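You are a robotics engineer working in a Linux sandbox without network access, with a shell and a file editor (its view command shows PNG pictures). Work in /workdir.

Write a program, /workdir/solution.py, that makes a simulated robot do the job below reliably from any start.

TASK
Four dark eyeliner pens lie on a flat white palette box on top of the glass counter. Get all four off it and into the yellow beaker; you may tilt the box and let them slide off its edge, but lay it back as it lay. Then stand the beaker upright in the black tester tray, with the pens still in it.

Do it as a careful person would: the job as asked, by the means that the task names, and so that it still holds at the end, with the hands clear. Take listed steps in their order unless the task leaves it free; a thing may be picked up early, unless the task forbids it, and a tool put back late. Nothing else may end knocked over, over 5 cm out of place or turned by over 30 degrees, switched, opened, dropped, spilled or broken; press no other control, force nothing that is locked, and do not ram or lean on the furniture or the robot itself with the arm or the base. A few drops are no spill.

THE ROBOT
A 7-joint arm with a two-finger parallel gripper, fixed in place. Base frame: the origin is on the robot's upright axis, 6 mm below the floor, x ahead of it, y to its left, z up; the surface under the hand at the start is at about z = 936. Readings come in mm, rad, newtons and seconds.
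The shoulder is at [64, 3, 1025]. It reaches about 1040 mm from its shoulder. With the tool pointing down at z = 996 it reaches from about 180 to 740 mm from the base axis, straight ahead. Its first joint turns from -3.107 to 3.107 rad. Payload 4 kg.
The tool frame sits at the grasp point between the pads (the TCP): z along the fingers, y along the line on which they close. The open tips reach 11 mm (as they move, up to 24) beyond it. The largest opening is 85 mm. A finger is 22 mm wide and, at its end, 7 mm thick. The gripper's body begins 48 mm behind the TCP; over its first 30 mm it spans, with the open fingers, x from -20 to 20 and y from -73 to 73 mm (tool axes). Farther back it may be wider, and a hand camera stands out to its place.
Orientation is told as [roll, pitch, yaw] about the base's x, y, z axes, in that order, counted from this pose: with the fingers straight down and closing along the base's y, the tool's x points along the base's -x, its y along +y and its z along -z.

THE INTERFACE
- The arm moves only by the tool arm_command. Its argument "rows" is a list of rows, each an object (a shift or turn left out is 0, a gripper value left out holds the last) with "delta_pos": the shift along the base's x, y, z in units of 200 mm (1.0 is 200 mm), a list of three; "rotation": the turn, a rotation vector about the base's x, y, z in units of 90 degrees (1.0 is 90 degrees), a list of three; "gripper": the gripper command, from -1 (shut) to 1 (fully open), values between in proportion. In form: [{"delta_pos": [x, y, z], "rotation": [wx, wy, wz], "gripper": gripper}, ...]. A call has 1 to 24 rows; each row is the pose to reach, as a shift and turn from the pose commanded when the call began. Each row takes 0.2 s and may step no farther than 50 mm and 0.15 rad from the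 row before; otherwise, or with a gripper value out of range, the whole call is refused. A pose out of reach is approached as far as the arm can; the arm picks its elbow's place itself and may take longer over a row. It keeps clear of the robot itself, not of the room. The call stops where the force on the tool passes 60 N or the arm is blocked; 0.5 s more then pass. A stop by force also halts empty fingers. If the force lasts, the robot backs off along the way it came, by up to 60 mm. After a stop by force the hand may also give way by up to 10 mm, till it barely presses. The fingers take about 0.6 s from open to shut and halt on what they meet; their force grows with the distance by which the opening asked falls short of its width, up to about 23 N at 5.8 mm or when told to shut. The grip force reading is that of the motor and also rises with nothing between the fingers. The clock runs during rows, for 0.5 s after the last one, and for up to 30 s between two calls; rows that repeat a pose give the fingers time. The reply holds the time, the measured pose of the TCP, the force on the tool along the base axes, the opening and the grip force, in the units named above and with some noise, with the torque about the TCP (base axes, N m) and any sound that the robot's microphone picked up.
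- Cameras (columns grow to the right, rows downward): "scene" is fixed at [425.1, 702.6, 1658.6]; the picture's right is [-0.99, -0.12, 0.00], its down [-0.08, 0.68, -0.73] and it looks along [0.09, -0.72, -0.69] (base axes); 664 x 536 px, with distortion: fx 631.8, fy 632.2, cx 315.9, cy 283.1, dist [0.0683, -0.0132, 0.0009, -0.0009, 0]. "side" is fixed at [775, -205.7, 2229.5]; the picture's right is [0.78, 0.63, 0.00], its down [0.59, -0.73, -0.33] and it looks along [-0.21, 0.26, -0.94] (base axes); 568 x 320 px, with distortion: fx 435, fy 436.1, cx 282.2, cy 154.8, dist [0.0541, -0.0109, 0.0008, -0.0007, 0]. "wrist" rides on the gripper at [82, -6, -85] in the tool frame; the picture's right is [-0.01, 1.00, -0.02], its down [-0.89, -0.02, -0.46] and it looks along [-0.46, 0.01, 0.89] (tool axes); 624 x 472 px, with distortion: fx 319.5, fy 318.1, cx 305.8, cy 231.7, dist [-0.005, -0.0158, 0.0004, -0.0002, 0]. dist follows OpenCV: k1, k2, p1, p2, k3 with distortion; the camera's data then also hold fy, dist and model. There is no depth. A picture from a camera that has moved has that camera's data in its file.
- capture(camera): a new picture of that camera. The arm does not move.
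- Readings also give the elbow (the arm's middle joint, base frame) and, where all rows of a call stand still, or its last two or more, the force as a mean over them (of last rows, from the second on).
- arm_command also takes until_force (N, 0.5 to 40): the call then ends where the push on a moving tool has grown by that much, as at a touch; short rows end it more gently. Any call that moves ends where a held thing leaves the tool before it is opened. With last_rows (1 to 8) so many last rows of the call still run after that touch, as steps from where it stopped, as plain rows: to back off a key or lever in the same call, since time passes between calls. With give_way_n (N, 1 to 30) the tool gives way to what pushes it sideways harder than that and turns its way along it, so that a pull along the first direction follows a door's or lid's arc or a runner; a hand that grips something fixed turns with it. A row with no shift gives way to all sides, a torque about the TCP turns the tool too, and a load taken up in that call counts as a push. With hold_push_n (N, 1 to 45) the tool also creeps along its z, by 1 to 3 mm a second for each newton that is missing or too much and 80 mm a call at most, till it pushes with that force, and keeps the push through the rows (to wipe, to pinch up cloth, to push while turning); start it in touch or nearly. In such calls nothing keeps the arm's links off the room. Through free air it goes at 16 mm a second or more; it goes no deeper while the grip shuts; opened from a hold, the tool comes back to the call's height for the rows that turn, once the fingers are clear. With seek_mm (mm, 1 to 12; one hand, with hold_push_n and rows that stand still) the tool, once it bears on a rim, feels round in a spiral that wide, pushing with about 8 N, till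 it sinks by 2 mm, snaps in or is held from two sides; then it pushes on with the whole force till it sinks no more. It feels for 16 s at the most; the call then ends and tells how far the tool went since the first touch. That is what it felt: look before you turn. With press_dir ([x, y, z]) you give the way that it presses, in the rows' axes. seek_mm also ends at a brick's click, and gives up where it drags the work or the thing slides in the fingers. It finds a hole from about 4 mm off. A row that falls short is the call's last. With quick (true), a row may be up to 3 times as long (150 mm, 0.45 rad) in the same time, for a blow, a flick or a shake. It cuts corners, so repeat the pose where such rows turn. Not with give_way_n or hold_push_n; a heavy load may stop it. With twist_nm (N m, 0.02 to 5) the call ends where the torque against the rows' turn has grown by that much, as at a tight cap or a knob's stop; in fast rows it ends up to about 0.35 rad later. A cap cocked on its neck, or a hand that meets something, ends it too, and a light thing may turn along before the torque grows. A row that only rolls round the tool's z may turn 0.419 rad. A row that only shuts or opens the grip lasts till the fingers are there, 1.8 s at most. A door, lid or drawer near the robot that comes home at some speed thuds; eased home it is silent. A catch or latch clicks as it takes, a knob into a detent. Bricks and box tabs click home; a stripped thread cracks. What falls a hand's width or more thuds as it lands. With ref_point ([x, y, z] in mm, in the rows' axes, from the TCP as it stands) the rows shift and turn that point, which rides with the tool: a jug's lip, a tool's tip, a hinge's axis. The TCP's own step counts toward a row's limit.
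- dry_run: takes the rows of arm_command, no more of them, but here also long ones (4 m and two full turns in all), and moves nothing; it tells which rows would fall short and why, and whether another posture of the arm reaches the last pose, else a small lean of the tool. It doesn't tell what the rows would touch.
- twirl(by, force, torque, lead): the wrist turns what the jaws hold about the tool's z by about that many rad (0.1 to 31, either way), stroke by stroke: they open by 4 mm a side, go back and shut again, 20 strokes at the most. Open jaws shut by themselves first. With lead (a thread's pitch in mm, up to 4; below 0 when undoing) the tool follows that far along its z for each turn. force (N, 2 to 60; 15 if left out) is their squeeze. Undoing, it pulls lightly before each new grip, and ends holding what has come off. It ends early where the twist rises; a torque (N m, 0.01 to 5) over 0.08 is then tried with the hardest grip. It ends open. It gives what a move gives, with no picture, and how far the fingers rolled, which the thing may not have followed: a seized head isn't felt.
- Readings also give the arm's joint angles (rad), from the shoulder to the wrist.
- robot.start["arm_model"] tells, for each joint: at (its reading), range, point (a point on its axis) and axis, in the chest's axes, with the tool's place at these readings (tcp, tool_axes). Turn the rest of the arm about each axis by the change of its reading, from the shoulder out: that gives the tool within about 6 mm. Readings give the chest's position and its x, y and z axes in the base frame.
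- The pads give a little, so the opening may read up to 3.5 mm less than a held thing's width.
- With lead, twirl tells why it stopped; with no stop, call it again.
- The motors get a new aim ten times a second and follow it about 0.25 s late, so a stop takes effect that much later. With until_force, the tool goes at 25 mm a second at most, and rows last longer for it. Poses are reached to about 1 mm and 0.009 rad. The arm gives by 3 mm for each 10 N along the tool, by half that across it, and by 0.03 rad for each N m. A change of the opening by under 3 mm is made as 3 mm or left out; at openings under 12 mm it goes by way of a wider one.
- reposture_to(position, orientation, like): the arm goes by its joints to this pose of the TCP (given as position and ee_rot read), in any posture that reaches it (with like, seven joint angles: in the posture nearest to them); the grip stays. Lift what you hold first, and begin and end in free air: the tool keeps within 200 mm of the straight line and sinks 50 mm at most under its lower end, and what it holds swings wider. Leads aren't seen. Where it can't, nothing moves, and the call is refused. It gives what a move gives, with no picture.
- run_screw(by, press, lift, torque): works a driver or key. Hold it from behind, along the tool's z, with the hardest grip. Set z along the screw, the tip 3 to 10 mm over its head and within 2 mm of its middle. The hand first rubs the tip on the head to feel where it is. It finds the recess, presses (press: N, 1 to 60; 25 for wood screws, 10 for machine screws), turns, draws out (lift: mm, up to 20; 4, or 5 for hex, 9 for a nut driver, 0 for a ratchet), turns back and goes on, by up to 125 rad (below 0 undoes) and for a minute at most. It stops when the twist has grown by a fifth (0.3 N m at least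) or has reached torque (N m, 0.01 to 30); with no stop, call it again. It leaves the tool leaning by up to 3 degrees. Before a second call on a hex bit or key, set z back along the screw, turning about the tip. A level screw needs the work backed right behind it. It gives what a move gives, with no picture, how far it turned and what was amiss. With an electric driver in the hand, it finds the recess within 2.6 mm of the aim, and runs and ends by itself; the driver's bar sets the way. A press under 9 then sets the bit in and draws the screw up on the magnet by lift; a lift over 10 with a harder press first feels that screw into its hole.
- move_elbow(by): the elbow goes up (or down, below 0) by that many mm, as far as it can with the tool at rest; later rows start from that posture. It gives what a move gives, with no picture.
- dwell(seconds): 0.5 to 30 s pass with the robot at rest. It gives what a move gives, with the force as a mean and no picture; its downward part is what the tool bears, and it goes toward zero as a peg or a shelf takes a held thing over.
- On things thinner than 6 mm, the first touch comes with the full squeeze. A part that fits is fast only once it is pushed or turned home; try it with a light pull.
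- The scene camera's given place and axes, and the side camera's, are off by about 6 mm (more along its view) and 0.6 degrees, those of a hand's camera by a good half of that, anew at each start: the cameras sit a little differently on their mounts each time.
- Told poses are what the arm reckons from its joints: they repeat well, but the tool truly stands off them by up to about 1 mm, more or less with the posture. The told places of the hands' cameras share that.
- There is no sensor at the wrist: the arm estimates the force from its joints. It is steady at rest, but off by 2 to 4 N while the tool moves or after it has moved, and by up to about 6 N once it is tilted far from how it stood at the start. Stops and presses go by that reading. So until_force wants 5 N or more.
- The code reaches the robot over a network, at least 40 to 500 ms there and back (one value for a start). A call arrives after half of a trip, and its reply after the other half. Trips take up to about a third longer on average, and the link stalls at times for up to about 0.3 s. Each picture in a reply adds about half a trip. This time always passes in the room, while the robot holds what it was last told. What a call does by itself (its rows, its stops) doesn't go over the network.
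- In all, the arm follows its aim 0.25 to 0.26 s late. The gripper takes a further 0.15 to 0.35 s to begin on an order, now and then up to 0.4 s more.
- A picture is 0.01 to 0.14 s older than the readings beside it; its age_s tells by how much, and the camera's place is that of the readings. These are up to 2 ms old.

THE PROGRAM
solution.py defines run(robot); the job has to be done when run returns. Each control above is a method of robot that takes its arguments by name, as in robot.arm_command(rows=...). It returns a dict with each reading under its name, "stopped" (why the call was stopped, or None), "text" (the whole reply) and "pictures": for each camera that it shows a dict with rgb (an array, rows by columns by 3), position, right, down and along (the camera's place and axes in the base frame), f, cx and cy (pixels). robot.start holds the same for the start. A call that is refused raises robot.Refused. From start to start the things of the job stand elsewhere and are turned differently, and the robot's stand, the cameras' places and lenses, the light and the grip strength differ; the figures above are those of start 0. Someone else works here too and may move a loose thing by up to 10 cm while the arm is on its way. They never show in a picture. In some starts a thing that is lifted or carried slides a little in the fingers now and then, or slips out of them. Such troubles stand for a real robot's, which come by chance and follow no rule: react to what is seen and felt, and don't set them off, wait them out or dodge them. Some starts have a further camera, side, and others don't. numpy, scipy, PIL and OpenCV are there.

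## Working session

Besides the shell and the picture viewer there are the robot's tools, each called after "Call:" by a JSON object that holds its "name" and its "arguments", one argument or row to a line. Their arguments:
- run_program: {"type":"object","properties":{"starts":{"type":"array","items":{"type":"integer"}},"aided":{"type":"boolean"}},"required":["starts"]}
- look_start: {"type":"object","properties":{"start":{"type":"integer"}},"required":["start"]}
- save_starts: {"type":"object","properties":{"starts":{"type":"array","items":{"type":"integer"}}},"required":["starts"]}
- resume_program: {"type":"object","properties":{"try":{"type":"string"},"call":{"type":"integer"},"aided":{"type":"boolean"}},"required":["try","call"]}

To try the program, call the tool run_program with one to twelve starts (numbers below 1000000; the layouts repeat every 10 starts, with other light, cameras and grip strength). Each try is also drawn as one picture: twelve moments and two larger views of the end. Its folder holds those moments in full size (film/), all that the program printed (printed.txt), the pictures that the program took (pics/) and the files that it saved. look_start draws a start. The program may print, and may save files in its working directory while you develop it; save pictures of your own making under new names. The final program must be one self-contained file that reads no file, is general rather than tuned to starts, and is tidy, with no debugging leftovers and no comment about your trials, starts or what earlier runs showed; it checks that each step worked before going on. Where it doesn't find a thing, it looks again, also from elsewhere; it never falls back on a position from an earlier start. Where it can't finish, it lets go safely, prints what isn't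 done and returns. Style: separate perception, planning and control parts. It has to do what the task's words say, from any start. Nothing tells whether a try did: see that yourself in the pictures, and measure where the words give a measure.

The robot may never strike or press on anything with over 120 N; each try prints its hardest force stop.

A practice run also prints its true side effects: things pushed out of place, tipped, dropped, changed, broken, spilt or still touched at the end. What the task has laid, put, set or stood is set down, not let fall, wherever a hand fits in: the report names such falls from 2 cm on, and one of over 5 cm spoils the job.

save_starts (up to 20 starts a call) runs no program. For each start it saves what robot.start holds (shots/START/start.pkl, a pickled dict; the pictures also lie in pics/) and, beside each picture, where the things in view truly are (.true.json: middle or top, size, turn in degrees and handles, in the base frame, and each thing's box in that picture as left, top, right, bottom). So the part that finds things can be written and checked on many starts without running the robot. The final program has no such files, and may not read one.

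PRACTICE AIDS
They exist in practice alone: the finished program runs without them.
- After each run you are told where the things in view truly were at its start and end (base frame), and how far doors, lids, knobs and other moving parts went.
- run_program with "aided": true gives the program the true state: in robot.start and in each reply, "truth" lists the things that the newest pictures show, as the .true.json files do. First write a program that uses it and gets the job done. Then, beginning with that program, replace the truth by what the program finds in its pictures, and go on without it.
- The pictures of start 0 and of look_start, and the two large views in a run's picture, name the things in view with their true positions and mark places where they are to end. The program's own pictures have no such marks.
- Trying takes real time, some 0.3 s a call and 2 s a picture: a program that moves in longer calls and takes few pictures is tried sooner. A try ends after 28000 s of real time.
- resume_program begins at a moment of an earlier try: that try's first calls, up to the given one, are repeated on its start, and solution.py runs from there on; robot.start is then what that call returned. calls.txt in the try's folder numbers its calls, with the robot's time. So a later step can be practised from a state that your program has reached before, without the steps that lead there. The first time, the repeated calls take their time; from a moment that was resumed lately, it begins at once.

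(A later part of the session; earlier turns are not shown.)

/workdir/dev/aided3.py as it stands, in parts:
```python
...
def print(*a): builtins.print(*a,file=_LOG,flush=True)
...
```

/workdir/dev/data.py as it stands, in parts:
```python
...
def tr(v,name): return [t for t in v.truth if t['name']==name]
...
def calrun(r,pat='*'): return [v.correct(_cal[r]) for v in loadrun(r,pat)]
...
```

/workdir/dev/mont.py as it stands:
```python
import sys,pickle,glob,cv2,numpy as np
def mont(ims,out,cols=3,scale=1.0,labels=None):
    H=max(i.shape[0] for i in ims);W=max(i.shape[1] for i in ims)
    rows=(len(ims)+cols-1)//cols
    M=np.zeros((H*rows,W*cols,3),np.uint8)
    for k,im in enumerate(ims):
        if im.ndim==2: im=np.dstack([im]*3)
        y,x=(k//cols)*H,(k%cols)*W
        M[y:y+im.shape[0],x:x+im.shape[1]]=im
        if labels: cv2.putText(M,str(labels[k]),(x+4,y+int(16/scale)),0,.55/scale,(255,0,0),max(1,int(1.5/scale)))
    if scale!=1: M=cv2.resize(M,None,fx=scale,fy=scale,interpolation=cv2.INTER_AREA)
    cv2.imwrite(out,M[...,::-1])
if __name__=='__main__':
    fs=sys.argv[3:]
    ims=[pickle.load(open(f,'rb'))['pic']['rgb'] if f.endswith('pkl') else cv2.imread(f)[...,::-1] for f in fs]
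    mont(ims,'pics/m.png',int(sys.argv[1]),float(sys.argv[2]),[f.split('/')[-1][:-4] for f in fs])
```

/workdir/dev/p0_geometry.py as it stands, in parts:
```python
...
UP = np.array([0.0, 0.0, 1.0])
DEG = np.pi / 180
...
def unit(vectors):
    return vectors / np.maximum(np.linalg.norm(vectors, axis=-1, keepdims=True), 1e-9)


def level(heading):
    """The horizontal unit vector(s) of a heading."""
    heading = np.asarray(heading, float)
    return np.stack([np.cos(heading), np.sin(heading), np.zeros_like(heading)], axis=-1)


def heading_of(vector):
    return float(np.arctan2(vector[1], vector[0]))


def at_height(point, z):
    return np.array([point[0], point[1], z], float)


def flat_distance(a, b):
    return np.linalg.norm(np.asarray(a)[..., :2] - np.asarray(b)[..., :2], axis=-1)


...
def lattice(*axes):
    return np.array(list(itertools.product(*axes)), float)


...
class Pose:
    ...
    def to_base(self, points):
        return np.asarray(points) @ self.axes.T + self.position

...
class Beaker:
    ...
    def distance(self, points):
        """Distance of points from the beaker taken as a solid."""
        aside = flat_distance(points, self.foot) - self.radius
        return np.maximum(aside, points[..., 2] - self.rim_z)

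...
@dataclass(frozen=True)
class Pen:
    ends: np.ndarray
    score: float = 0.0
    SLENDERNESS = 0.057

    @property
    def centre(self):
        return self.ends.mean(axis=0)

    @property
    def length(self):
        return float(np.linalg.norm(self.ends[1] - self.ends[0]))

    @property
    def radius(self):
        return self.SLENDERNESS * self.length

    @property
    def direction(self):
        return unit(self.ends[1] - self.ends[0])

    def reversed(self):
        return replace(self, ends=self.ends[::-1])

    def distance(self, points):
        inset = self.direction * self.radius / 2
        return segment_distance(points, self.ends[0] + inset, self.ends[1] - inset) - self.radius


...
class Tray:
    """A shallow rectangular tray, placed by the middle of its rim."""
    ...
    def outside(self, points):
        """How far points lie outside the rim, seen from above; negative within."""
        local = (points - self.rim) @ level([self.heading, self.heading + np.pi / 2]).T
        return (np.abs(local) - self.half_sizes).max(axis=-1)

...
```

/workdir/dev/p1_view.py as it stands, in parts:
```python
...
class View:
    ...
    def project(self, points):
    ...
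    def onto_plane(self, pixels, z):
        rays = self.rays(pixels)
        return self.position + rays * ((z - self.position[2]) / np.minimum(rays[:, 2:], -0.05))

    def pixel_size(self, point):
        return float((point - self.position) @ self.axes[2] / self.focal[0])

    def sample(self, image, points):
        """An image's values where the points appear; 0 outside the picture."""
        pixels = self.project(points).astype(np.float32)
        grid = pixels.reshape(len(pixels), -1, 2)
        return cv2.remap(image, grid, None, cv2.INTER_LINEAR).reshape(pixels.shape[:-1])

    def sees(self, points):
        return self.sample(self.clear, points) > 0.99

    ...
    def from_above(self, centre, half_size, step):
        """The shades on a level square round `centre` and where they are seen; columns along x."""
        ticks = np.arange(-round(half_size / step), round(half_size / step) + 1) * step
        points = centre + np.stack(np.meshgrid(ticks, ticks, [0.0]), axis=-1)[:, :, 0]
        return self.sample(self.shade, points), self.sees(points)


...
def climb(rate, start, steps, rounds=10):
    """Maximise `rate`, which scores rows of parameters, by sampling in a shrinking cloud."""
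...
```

View /workdir/pics/m.png

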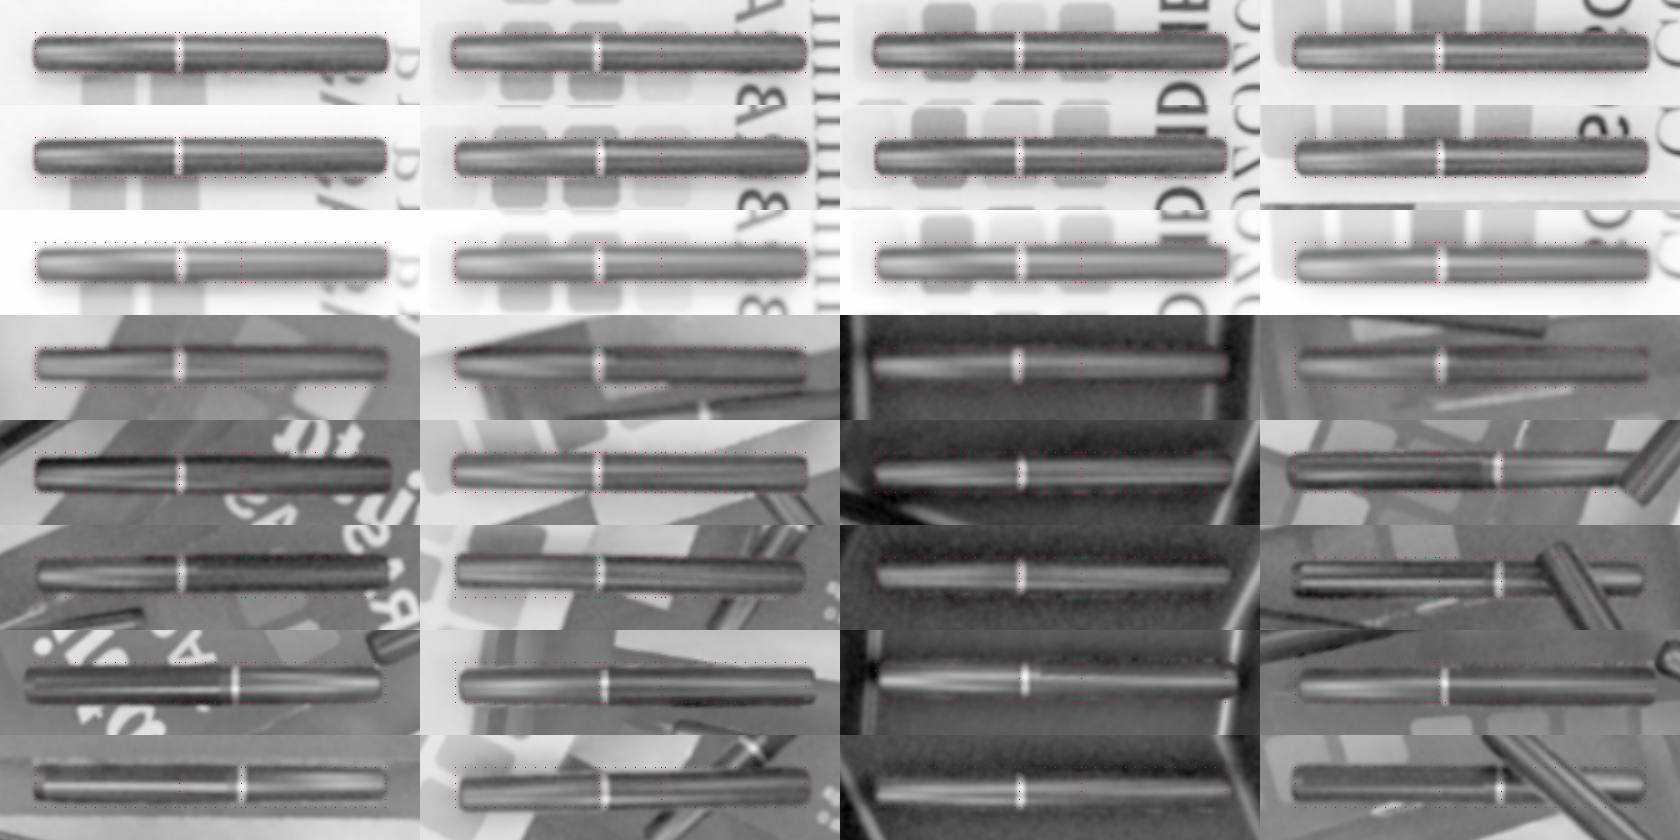

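```bash
cd /workdir; python3 - <<'E'
s=open('dev/p0_geometry.py').read()
s=s.replace('''class Pen:
    ends: np.ndarray
    score: float = 0.0
    SLENDERNESS = 0.057
''','''class Pen:
    """A dark rod from the cap's end to the other, with a bright ring where the cap ends."""
    ends: np.ndarray
    score: float = 0.0
    SLENDERNESS = 0.056
    RING_AT = 0.412
''')
s=s.replace('''    def reversed(self):
        return replace(self, ends=self.ends[::-1])

''','')
open('dev/p0_geometry.py','w').write(s)
E
cat > dev/p3_pens.py <<'E'
# ======================================================================================
# Perception: the pens
# ======================================================================================

PEN_SCORE = 0.42


def contrast(step):
    return step / (np.abs(step) + 0.2)


def pen_cues(view, ends, on_black=False):
    """How well rods (rows of two ends) show a pen's flanks, ring and ends, and how blotchy they are."""
    first, span = ends[:, 0], ends[:, 1] - ends[:, 0]
    length = np.linalg.norm(span, axis=1)[:, None, None]
    along = unit(span)
    across = unit(np.cross(along, first - view.position))
    facing = np.cross(along, across)
    radius = 0.92 * Pen.SLENDERNESS * length
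    margin = max(1.2, 1.3 * view.pixel_size(ends.mean(axis=(0, 1))))

    def probe(ahead, aside, out=0.0):
        ahead, aside, out = np.broadcast_arrays(ahead, aside, out)
        points = first[:, None, None] + sum(amount[..., None] * axis[:, None, None] for amount, axis
                                            in ((ahead, along), (aside, across), (out, facing)))
        return view.sample(view.shade, points), view.sees(points)

    shares = np.r_[np.linspace(0.06, 0.35, 7), np.linspace(0.47, 0.95, 11)][:, None]
    width = radius * np.interp(shares, [0.05, 0.3], [0.86, 1.0])
    shade, seen = probe(shares * length, width * [-1, -1, -0.45, 0, 0.45, 1, 1]
                        + margin * np.array([-1, 0.8, 0, 0, 0, -0.8, 1]))
    seen = seen.all(axis=2)
    if on_black:
        steps = shade[..., [2, 4]] - np.minimum(shade[..., [0, 6]], shade[..., [1, 5]])
    else:
        steps = shade[..., [0, 6]] - shade[..., [1, 5]]
    count = np.maximum(seen.sum(axis=1), 14)
    both = (contrast(steps) * seen[..., None]).sum(axis=1) / count[:, None]
    flanks = (both.mean(axis=1) + both.min(axis=1)) / 2
    jumps = np.abs(np.diff(shade[..., 2:5], axis=1)).mean(axis=2) * (seen[:, 1:] & seen[:, :-1])
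    blotches = np.clip(jumps - 0.06, 0, 0.3).sum(axis=1) / count

    shade, seen = probe(Pen.RING_AT * length + (margin + 2) * np.array([[-1], [0], [1]]),
                        radius * [-0.55, 0, 0.55], radius * [0.83, 1, 0.83])
    ring = contrast(shade[:, 1] - shade[:, [0, 2]].max(axis=1)).mean(axis=1) * seen[:, 1, 1]

    cosines = (unit(ends - view.position) * along[:, None]).sum(axis=2).repeat(2, axis=1)[..., None]
    bulge = 0.5 * radius * np.abs(cosines) / np.sqrt(1.01 - cosines ** 2)
    shade, seen = probe(length * [[0], [0], [1], [1]] + bulge * [[-1], [-1], [1], [1]]
                        + (margin + 0.3) * np.array([[-1], [1], [1], [-1]]), radius * [-0.4, 0, 0.4])
    steps = (shade[:, 0::2] - shade[:, 1::2]) * (-1 if on_black else 1)
    tips = (contrast(steps) * seen[:, 0::2]).mean(axis=(1, 2))
    return flanks, ring, tips, blotches


def pen_scores(view, ends, on_black=False):
    flanks, ring, tips, blotches = pen_cues(view, ends, on_black)
    return 0.35 * flanks + 0.2 * ring + 0.3 * np.minimum(flanks, ring) + 0.15 * tips - 2 * blotches


def ring_spots(view, centre, half_size):
    """Short bright dashes across dark stretches, on a level plane: their places and headings."""
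    shade, seen = view.from_above(centre, half_size, 1.0)
    headings = np.arange(0, 180, 10) * DEG
    responses = []
    for heading in headings:
        x, y = np.meshgrid(np.arange(-22, 23), np.arange(-22, 23))
        ahead = np.abs(x * np.cos(heading) + y * np.sin(heading))
        aside = np.abs(y * np.cos(heading) - x * np.sin(heading))
        dash = (np.clip(1.2 - ahead, 0, 1) * (aside < 4))[17:-17, 17:-17]
        smooth = cv2.filter2D(shade, -1, (dash / dash.sum()).astype(np.float32))
        stretch = (aside < 0.55) & (ahead > 4) & (ahead < 22)
        responses.append(smooth - cv2.dilate(smooth, stretch.astype(np.uint8)))
    best = np.max(responses, axis=0) * seen
    rows, columns = np.nonzero((best > 0.05) & (best == cv2.dilate(best, np.ones((9, 9), np.uint8))))
    strongest = np.argsort(-best[rows, columns])[:150]
    rows, columns = rows[strongest], columns[strongest]
    places = centre + np.column_stack([columns - len(best) // 2, rows - len(best) // 2, 0 * rows])
    return places, headings[np.argmax(responses, axis=0)[rows, columns]]


def lies_in(tray, point):
    return tray is not None and bool(tray.outside(point) < 0)


def settle_pen(view, pen, on_black):
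    """Shift, turn and stretch a level pen till it fits one view best."""
    def build(rows):
        half = level(heading_of(pen.direction) + rows[:, 2]) * (pen.length + rows[:, 3:]) / 2
        centre = pen.centre + rows[:, :1] * pen.direction + rows[:, 1:2] * np.cross(UP, pen.direction)
        return np.stack([centre - half, centre + half], axis=1)

    def rate(rows):
        return pen_scores(view, build(rows), on_black) - 2 * (rows[:, 3] / pen.length) ** 2

    best, _ = climb(rate, np.zeros(4), [1, 1, 1.5 * DEG, 0], rounds=4)
    stretches = best + np.outer(np.linspace(-0.14, 0.14, 29) * pen.length, [0.5 - Pen.RING_AT, 0, 0, 1])
    best, score = climb(rate, stretches[np.argmax(rate(stretches))], [0.6, 0.5, 0.5 * DEG, 1], rounds=4)
    return Pen(build(best[None])[0], score)


def distinct(pens):
    """Of pens that are the same one, keep the first."""
    kept = []
    for pen in pens:
        if all(other.distance(pen.centre) > 2 or abs(other.direction @ pen.direction) < 0.95
               for other in kept):
            kept.append(pen)
    return kept


def find_pens(view, z, length, tray=None):
    """The pens that one view shows lying at about height z, the clearest first."""
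    centre = view.onto_plane([view.middle], z)[0]
    places, headings = ring_spots(view, centre, min(330, 0.55 * view.shape[1] * view.pixel_size(centre)))
    trials = lattice(np.r_[-15:16:2.5, 165:196:2.5] * DEG, [-1.5, 0, 1.5], [-1, 0, 1])
    found = []
    for place, heading in zip(places, headings):
        along = level(heading + trials[:, 0])
        nearer = (view.position - place) / (view.position[2] - z) * Pen.SLENDERNESS * length * 0.8
        ring = place + trials[:, 1:2] * np.cross(UP, along) + (trials[:, 2] + along @ nearer)[:, None] * along
        ends = ring[:, None] + along[:, None] * length * np.array([[-Pen.RING_AT], [1 - Pen.RING_AT]])
        for on_black in {False, lies_in(tray, place)}:
            scores = pen_scores(view, ends, on_black)
            if scores.max() > PEN_SCORE / 2:
                found.append(settle_pen(view, Pen(ends[np.argmax(scores)]), on_black))
    return distinct(sorted((pen for pen in found if pen.score > PEN_SCORE), key=lambda pen: -pen.score))


def locate_pen(view, others, pen, heights, tray=None):
    """Find the heights of the ends of a pen seen in `view`; the score is that in the other views."""
    sights = (pen.ends - view.position) / (pen.ends[:, 2:] - view.position[2])
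    grounds = {False, lies_in(tray, pen.centre)}

    def build(rows):
        levels = rows[:, :1] + rows[:, 1:] * [-1, 1]
        return pen.ends + sights * (levels - pen.ends[:, 2])[..., None]

    def scores(rows):
        return np.array([np.max([pen_scores(other, build(rows), on_black) for on_black in grounds], axis=0)
                         for other in others])

    def rate(rows):
        return scores(rows).mean(axis=0) - 0.004 * np.abs(rows[:, 1])

    trials = lattice(np.arange(*heights, 1.5), np.arange(-16, 17, 2))
    best, _ = climb(rate, trials[np.argmax(rate(trials))], [1, 1], rounds=3)
    return Pen(build(best[None])[0], float(scores(best[None]).max()))


def find_held_pen(view, pen, pivot):
    """The pen between the pads, in tool axes: it may have slid, and swung about `pivot`."""
    def build(rows):
        turns = Rotation.from_rotvec(rows[:, 1:] * [0, 1, 0]).as_matrix()
        slid = pen.ends - pivot + rows[:, :1, None] * pen.direction
        return pivot + slid @ turns.transpose(0, 2, 1)

    def rate(rows):
        cues = [pen_cues(view, view.tool.to_base(build(rows) + [0, aside, 0])) for aside in (-1, 0, 1)]
        fit = np.max([0.5 * flanks + 0.25 * ring + 0.5 * tips - blotches
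                      for flanks, ring, tips, blotches in cues], axis=0)
        return fit - 0.001 * np.abs(rows[:, 0]) - 0.05 * np.abs(rows[:, 1])

    trials = lattice(np.arange(-45, 19, 1.0), np.arange(-45, 16, 1.5) * DEG)
    best, score = climb(rate, trials[np.argmax(rate(trials))], [0.7, DEG], rounds=3)
    return Pen(build(best[None])[0], score)


E
cat >> dev/data.py <<'E'
def tpen(t):
    u=level((t['yaw']+90)*DEG)*t['size'][2]/2
    return Pen(np.array([t['centre']-u,t['centre']+u]))
def ttray(V):
    t=[t for v in V for t in tr(v,'black tester tray')][0]
    return Tray(at_height(t['centre'],t['foot_top_z'][1]),t['yaw']*DEG,np.array(t['size'][:2])/2)
E
cat > dev/t_pens.py <<'E'
exec(open('/workdir/dev/data.py').read())
PEN_SCORE=0.2
import collections
S=collections.defaultdict(list);F=[];T=[]
for r in sorted(glob.glob('runs/005*'))+sorted(glob.glob('runs/004*')):
    V=calrun(r); tray=ttray(V); z0=tr(V[0],'staff beaker')[0]['foot_top_z'][0]
    for v in (V if '005' in r else V[:5]):
        t0=time.time(); P=find_pens(v,z0+15,114,tray); T.append(time.time()-t0)
        used=set()
        for t in tr(v,'eyeliner'):
            p=tpen(t); c=v.onto_plane(v.project(p.centre[None]),z0+15)[0]
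            m=[i for i,q in enumerate(P) if flat_distance(q.centre,c)<9]
            used|=set(m)
            if v.sees(np.linspace(*p.ends,10)).mean()<0.9: continue
            kind='tray' if lies_in(tray,p.centre) else 'box' if p.centre[2]>z0+15 else 'glass'
            S[kind,v.name[4:9]].append(P[m[0]].score if m else 0)
        F+=[(round(q.score,2),r[5:],v.name,q.centre[:2].round(),lies_in(tray,q.centre),np.ravel(pen_cues(v,q.ends[None]))*10) for i,q in enumerate(P) if i not in used]
for k in sorted(S): print(k,len(S[k]),(np.sort(S[k])[:9]*100).astype(int),int(100*np.median(S[k])))
F.sort(key=lambda x:-x[0])
for f in F[:10]: print(*f)
print(len(T),[sum(f[0]>x for f in F) for x in(.2,.25,.3,.35)],np.mean(T))
E
python3 dev/t_pens.py
```

```text
('box', 'box') 40 [73 73 73 74 74 74 74 75 75] 77
('box', 'close') 9 [66 67 67 70 71 72 72 74 77] 71
('box', 'pre') 31 [ 0  0  0  0  0  0  0  0 42] 67
('box', 'ref0') 20 [71 71 76 76 76 77 77 77 77] 78
('box', 'ref2') 7 [48 49 73 76 77 79 79] 76
('box', 'stray') 6 [58 61 67 73 73 77] 70
('box', 'surve') 60 [71 72 72 72 72 74 74 75 75] 78
('box', 'tray') 4 [ 0 51 75 76] 63
('glass', 'close') 71 [ 0  0  0  0  0 34 43 44 47] 67
('glass', 'stray') 35 [ 0  0 42 42 43 44 47 50 53] 63
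('glass', 'tray') 11 [45 48 60 60 65 67 68 69 72] 67
('tray', 'close') 17 [ 0  0  0  0  0  0  0 67 69] 69
('tray', 'stray') 11 [ 0  0  0  0 64 66 67 68 72] 66
('tray', 'tray') 5 [ 0  0 21 73 76] 21
0.66 005_start28 c16_close1 [702. 211.] False [7.2 8.5 3.9 0.2]
0.63 005_start23 c07_stray2 [534.  90.] True [-2.5  8.2 -0.8  0.1]
0.61 005_start23 c08_tray [437. 269.] False [7.4 8.1 0.3 0.1]
0.61 005_start30 c05_stray0 [591.  26.] True [-3.   8.2 -0.2  0.1]
0.61 004_start4 c05_pre [428. 152.] False [7.2 8.2 0.6 0.2]
0.6 005_start30 c15_close0 [590.  27.] True [-2.4  8.4 -0.1  0.2]
0.6 004_start0 c05_pre [435. 167.] False [7.2 8.1 0.1 0.2]
0.59 004_start3 c05_pre [374. 194.] False [7.  8.2 0.8 0.2]
0.57 005_start27 c06_stray1 [567.  34.] True [-0.9  8.3 -2.6  0.4]
0.57 005_start27 c08_tray [567.  34.] True [-2.   8.2 -2.1  0.4]
130 [639, 300, 140, 61] 1.4589849948883056
```

```bash
cd /workdir; ls; ls dev runs | head -100; wc -l dev/*.py
```

```text
dev
pics
runs
shots
solution.py
start0
dev:
aided1.py
aided2.py
aided3.py
base.py
cal.pkl
data.py
kin.py
mont.py
p0_geometry.py
p1_view.py
p2_beaker.py
p3_pens.py
summ.py
t_beaker.py
t_pens.py

runs:
002_start0
003_start1
003_start2
003_start9
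004_start0
004_start11
004_start12
004_start19
004_start3
004_start4
004_start5
004_start6
004_start7
004_start8
005_start21
005_start23
005_start27
005_start28
005_start30
   72 dev/aided1.py
  111 dev/aided2.py
   70 dev/aided3.py
   72 dev/base.py
   33 dev/data.py
   47 dev/kin.py
   16 dev/mont.py
  187 dev/p0_geometry.py
  168 dev/p1_view.py
  124 dev/p2_beaker.py
  168 dev/p3_pens.py
   16 dev/summ.py
   21 dev/t_beaker.py
   21 dev/t_pens.py
 1126 total
```

```bash
cd /workdir; cat dev/p0_geometry.py dev/p1_view.py
```

```text
"""Put the four eyeliner pens into the yellow beaker, then stand the beaker in the black tray.

The pens are picked off the palette box one by one, so the box itself is never moved. Each is
taken obliquely near one end, turned upright and lowered to the beaker's bottom.

Parts: geometry, perception, planning, control, and the job that ties them together.
Lengths are in mm, angles in rad, and places in the base frame unless said otherwise.
"""
import itertools
from dataclasses import dataclass, replace
from functools import cached_property

import cv2
import numpy as np
from scipy.optimize import least_squares
from scipy.spatial.transform import Rotation

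PEN_COUNT = 4
ROUGH_SURFACE_Z = 936.0


# ======================================================================================
# Geometry
# ======================================================================================

UP = np.array([0.0, 0.0, 1.0])
DEG = np.pi / 180
FULL_OPENING = 85.0
FINGER_HALF_WIDTH = 11.0
FINGER_THICKNESS = 7.5
PAD_LENGTH = 38.0


def unit(vectors):
    return vectors / np.maximum(np.linalg.norm(vectors, axis=-1, keepdims=True), 1e-9)


def level(heading):
    """The horizontal unit vector(s) of a heading."""
    heading = np.asarray(heading, float)
    return np.stack([np.cos(heading), np.sin(heading), np.zeros_like(heading)], axis=-1)


def heading_of(vector):
    return float(np.arctan2(vector[1], vector[0]))


def at_height(point, z):
    return np.array([point[0], point[1], z], float)


def flat_distance(a, b):
    return np.linalg.norm(np.asarray(a)[..., :2] - np.asarray(b)[..., :2], axis=-1)


def segment_distance(points, a, b):
    share = np.clip((points - a) @ (b - a) / ((b - a) @ (b - a)), 0, 1)
    return np.linalg.norm(points - a - share[..., None] * (b - a), axis=-1)


def lattice(*axes):
    return np.array(list(itertools.product(*axes)), float)


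def fingertip_reach(opening):
    """How far the tips stand beyond the TCP; they swing forward as the jaws close."""
    return float(np.interp(opening, [0, 30, 45, 60, 75, 85], [24, 23.5, 22, 19.5, 15, 11]))


@dataclass(frozen=True)
class Pose:
    """The tool's place; the columns of `axes` are its x, y and z."""
    position: np.ndarray
    axes: np.ndarray

    @classmethod
    def placing(cls, tool_point, place, axes):
        """The pose with these axes that brings a point of the tool to a place."""
        return cls(place - axes @ tool_point, axes)

    def to_base(self, points):
        return np.asarray(points) @ self.axes.T + self.position

    def to_tool(self, points):
        return (np.asarray(points) - self.position) @ self.axes

    def shifted(self, shift):
        return Pose(self.position + shift, self.axes)

    def raised_to(self, z):
        return self.shifted(UP * max(0.0, z - self.position[2]))

    def way_to(self, other):
        """Shift and rotation vector that lead to another pose."""
        turn = Rotation.from_matrix(other.axes @ self.axes.T).as_rotvec()
        return other.position - self.position, turn

    def toward(self, other, share):
        shift, turn = self.way_to(other)
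        return Pose(self.position + share * shift,
                    Rotation.from_rotvec(share * turn).as_matrix() @ self.axes)


def tool_axes(heading, pitch, roll=0.0):
    """Fingers down with the camera toward `heading`, pitched that way, then rolled about it."""
    ahead = level(heading)
    z = np.sin(pitch) * ahead - np.cos(pitch) * UP
    x = np.cos(pitch) * ahead + np.sin(pitch) * UP
    return Rotation.from_rotvec(roll * ahead).as_matrix() @ np.column_stack([x, np.cross(z, x), z])


@dataclass(frozen=True)
class Beaker:
    """An upright, slightly conical cup; `radius` is that of its rim."""
    foot: np.ndarray
    height: float = 94.0
    radius: float = 38.5
    TAPER = 0.86

    @property
    def rim_z(self):
        return self.foot[2] + self.height

    def outline(self):
        ring = self.radius * level(np.linspace(0, 2 * np.pi, 48, endpoint=False))
        return self.foot + np.vstack([ring * self.TAPER, ring + UP * self.height])

    def distance(self, points):
        """Distance of points from the beaker taken as a solid."""
        aside = flat_distance(points, self.foot) - self.radius
        return np.maximum(aside, points[..., 2] - self.rim_z)

    def wall_distance(self, points):
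        aside = np.abs(flat_distance(points, self.foot) - self.radius + 1.5) - 1.5
        return np.hypot(np.maximum(aside, 0), np.maximum(points[..., 2] - self.rim_z, 0))


@dataclass(frozen=True)
class Pen:
    """A dark rod from the cap's end to the other, with a bright ring where the cap ends."""
    ends: np.ndarray
    score: float = 0.0
    SLENDERNESS = 0.056
    RING_AT = 0.412

    @property
    def centre(self):
        return self.ends.mean(axis=0)

    @property
    def length(self):
        return float(np.linalg.norm(self.ends[1] - self.ends[0]))

    @property
    def radius(self):
        return self.SLENDERNESS * self.length

    @property
    def direction(self):
        return unit(self.ends[1] - self.ends[0])

    def distance(self, points):
        inset = self.direction * self.radius / 2
        return segment_distance(points, self.ends[0] + inset, self.ends[1] - inset) - self.radius


@dataclass(frozen=True)
class Tray:
    """A shallow rectangular tray, placed by the middle of its rim."""
    rim: np.ndarray
    heading: float
    half_sizes: np.ndarray
    score: float = 0.0
    DEPTH = 28.0
    FLOOR = 4.0
    WALL = 7.0

    def outside(self, points):
        """How far points lie outside the rim, seen from above; negative within."""
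        local = (points - self.rim) @ level([self.heading, self.heading + np.pi / 2]).T
        return (np.abs(local) - self.half_sizes).max(axis=-1)

    def wall_distance(self, points):
        aside = np.abs(self.outside(points) + self.WALL / 2) - self.WALL / 2
        return np.maximum(aside, points[..., 2] - self.rim[2])


# ======================================================================================
# Perception: pictures and cameras
# ======================================================================================

class View:
    """A picture with its camera's geometry; `tool` and `opening` are given for the hand camera."""

    def __init__(self, picture, tool=None, opening=FULL_OPENING):
        self.rgb = np.ascontiguousarray(picture["rgb"], np.uint8)
        self.shape = self.rgb.shape[:2]
        self.focal = np.array([picture["f"], picture.get("fy", picture["f"])], float)
        self.middle = np.array([picture["cx"], picture["cy"]], float)
        self.dist = np.array(picture.get("dist", np.zeros(5)), float)
        self.told_position = np.array(picture["position"], float)
        self.told_axes = np.array([picture[name] for name in ("right", "down", "along")], float)
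        self.position, self.axes = self.told_position, self.told_axes
        self.tool = tool
        green = cv2.GaussianBlur(self.rgb[..., 1].astype(np.float32), (0, 0), 0.6)
        self.shade = np.log(green + 10)
        self.clear = np.ones(self.shape, np.float32)
        if tool is not None:
            for part in self._hand_parts(opening):
                self.clear[self.silhouette(tool.to_base(part))] = 0

    @staticmethod
    def _hand_parts(opening):
        """Generous convex covers of the fingers, their links and the palm, in tool axes."""
        inner, tip = opening / 2 - 3, fingertip_reach(opening) + 4
        heel = tip - PAD_LENGTH
        pad = np.vstack([lattice([-15, 15], [inner, inner + 13], [tip]),
                         lattice([-15, 15], [inner, inner + 20], [heel - 6])])
        link = np.vstack([lattice([-18, 18], [inner + 3, inner + 26], [heel - 2]),
                          lattice([-20, 21], [5, 68], [-55, -110])])
        palm = lattice([-22, 22], [-45, 45], [-48, -110])
        return [pad, link, pad * [1, -1, 1], link * [1, -1, 1], palm]

    @cached_property
    def yellowness(self):
        """The saturation of yellow once the colour cast is taken out; 0 for other hues."""
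        rgb = cv2.GaussianBlur(self.rgb.astype(np.float32), (0, 0), 0.8)
        high, low = rgb.max(axis=2), rgb.min(axis=2)
        grey = (low > 0.7 * high) & (high > 50) & (high < 245)
        if grey.sum() > 500:
            cast = rgb[grey].mean(axis=0)
            rgb *= cast.mean() / cast
        red, green, blue = rgb.transpose(2, 0, 1)
        hue = (green - blue) / np.maximum(red - blue, 1)
        return np.where((hue > 0.6) & (hue < 1.2), (green - blue) / (green + 12), 0)

    def corrected(self, error):
        """The camera's place and axes, given its mounting error (shift and turn, camera axes)."""
        return (self.told_position + error[:3] @ self.told_axes,
                Rotation.from_rotvec(error[3:]).as_matrix() @ self.told_axes)

    def correct(self, error):
        self.position, self.axes = self.corrected(error)
        return self

    def project(self, points):
        local = (np.asarray(points) - self.position) @ self.axes.T
        depth = np.maximum(local[..., 2], 5.0)
        x, y = local[..., 0] / depth, local[..., 1] / depth
        k1, k2, p1, p2, k3 = self.dist
        r2 = np.minimum(x * x + y * y, 2.2)
        gain = 1 + r2 * (k1 + r2 * (k2 + r2 * k3))
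        bent = np.stack([x * gain + 2 * p1 * x * y + p2 * (r2 + 2 * x * x),
                         y * gain + 2 * p2 * x * y + p1 * (r2 + 2 * y * y)], axis=-1)
        return np.clip(bent * self.focal + self.middle, -2e4, 2e4)

    def bearings(self, pixels):
        """Unit lines of sight in the camera's own axes."""
        matrix = np.array([[self.focal[0], 0, self.middle[0]],
                           [0, self.focal[1], self.middle[1]], [0, 0, 1]])
        flat = cv2.undistortPoints(np.array(pixels, float).reshape(-1, 1, 2), matrix, self.dist)
        return unit(np.column_stack([flat[:, 0], np.ones(len(flat))]))

    def rays(self, pixels):
        return self.bearings(pixels) @ self.axes

    def onto_plane(self, pixels, z):
        rays = self.rays(pixels)
        return self.position + rays * ((z - self.position[2]) / np.minimum(rays[:, 2:], -0.05))

    def pixel_size(self, point):
        return float((point - self.position) @ self.axes[2] / self.focal[0])

    def sample(self, image, points):
        """An image's values where the points appear; 0 outside the picture."""
        pixels = self.project(points).astype(np.float32)
        grid = pixels.reshape(len(pixels), -1, 2)
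        return cv2.remap(image, grid, None, cv2.INTER_LINEAR).reshape(pixels.shape[:-1])

    def sees(self, points):
        return self.sample(self.clear, points) > 0.99

    def silhouette(self, points):
        mask = np.zeros(self.shape, np.uint8)
        hull = cv2.convexHull(np.round(self.project(points)).astype(np.int32))
        return cv2.fillConvexPoly(mask, hull, 1).astype(bool)

    def from_above(self, centre, half_size, step):
        """The shades on a level square round `centre` and where they are seen; columns along x."""
        ticks = np.arange(-round(half_size / step), round(half_size / step) + 1) * step
        points = centre + np.stack(np.meshgrid(ticks, ticks, [0.0]), axis=-1)[:, :, 0]
        return self.sample(self.shade, points), self.sees(points)


def match_features(views):
    """For each pair of views, the bearings of the spots that both show."""
    sift = cv2.SIFT_create(900, enable_precise_upscale=True)
    found = []
    for view in views:
        grey = cv2.cvtColor(view.rgb, cv2.COLOR_RGB2GRAY)
        spots, looks = sift.detectAndCompute(grey, view.clear.astype(np.uint8))
        if len(spots) >= 10:
            found.append((view, view.bearings([spot.pt for spot in spots]), looks))
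    pairs = []
    for (one, sights_1, looks_1), (two, sights_2, looks_2) in itertools.combinations(found, 2):
        good = [best for best, second in cv2.BFMatcher().knnMatch(looks_1, looks_2, k=2)
                if best.distance < 0.7 * second.distance]
        if len(good) >= 10 and np.linalg.norm(one.position - two.position) > 40:
            pairs.append((one, sights_1[[m.queryIdx for m in good]],
                          two, sights_2[[m.trainIdx for m in good]]))
    return pairs


def cross_rays(origin_1, rays_1, origin_2, rays_2):
    """Where pairs of rays pass closest: the ranges along both, and the signed gaps."""
    normal = np.cross(rays_1, rays_2)
    square = np.maximum((normal ** 2).sum(axis=1), 1e-9)
    base = origin_2 - origin_1
    range_1 = (np.cross(base, rays_2) * normal).sum(axis=1) / square
    range_2 = (np.cross(base, rays_1) * normal).sum(axis=1) / square
    return range_1, range_2, normal @ base / np.sqrt(square)


def estimate_mounting_error(views):
    """The hand camera's mounting error that makes its lines of sight from several poses meet."""
    pairs = match_features(views)
    spread = np.array([2.5, 2.5, 3.5, 0.005, 0.005, 0.005])

    def misfit(scaled):
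        parts = []
        for one, sights_1, two, sights_2 in pairs:
            origin_1, axes_1 = one.corrected(scaled * spread)
            origin_2, axes_2 = two.corrected(scaled * spread)
            range_1, range_2, gap = cross_rays(origin_1, sights_1 @ axes_1,
                                               origin_2, sights_2 @ axes_2)
            noise = 0.3 + 0.001 * np.clip(np.hypot(range_1, range_2), 200, 3000)
            tamed = np.sign(gap) * np.sqrt(1 - 1 / (1 + (gap / noise / 3) ** 2)) * 3
            parts.append(tamed * np.sqrt(min(1.0, 12 / len(gap))))
        return np.concatenate(parts + [scaled * 0.5])

    return least_squares(misfit, np.zeros(6), max_nfev=40).x * spread


def climb(rate, start, steps, rounds=10):
    """Maximise `rate`, which scores rows of parameters, by sampling in a shrinking cloud."""
    random = np.random.default_rng(0)
    best, spread = np.array(start, float), np.array(steps, float)
    for _ in range(rounds):
        cloud = best + spread * random.standard_normal((160, len(best)))
        cloud[0] = best
        elite = cloud[np.argsort(rate(cloud))[-16:]]
        best, spread = elite.mean(axis=0), 0.25 * spread + 0.8 * elite.std(axis=0)
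    return best, float(rate(best[None])[0])
```

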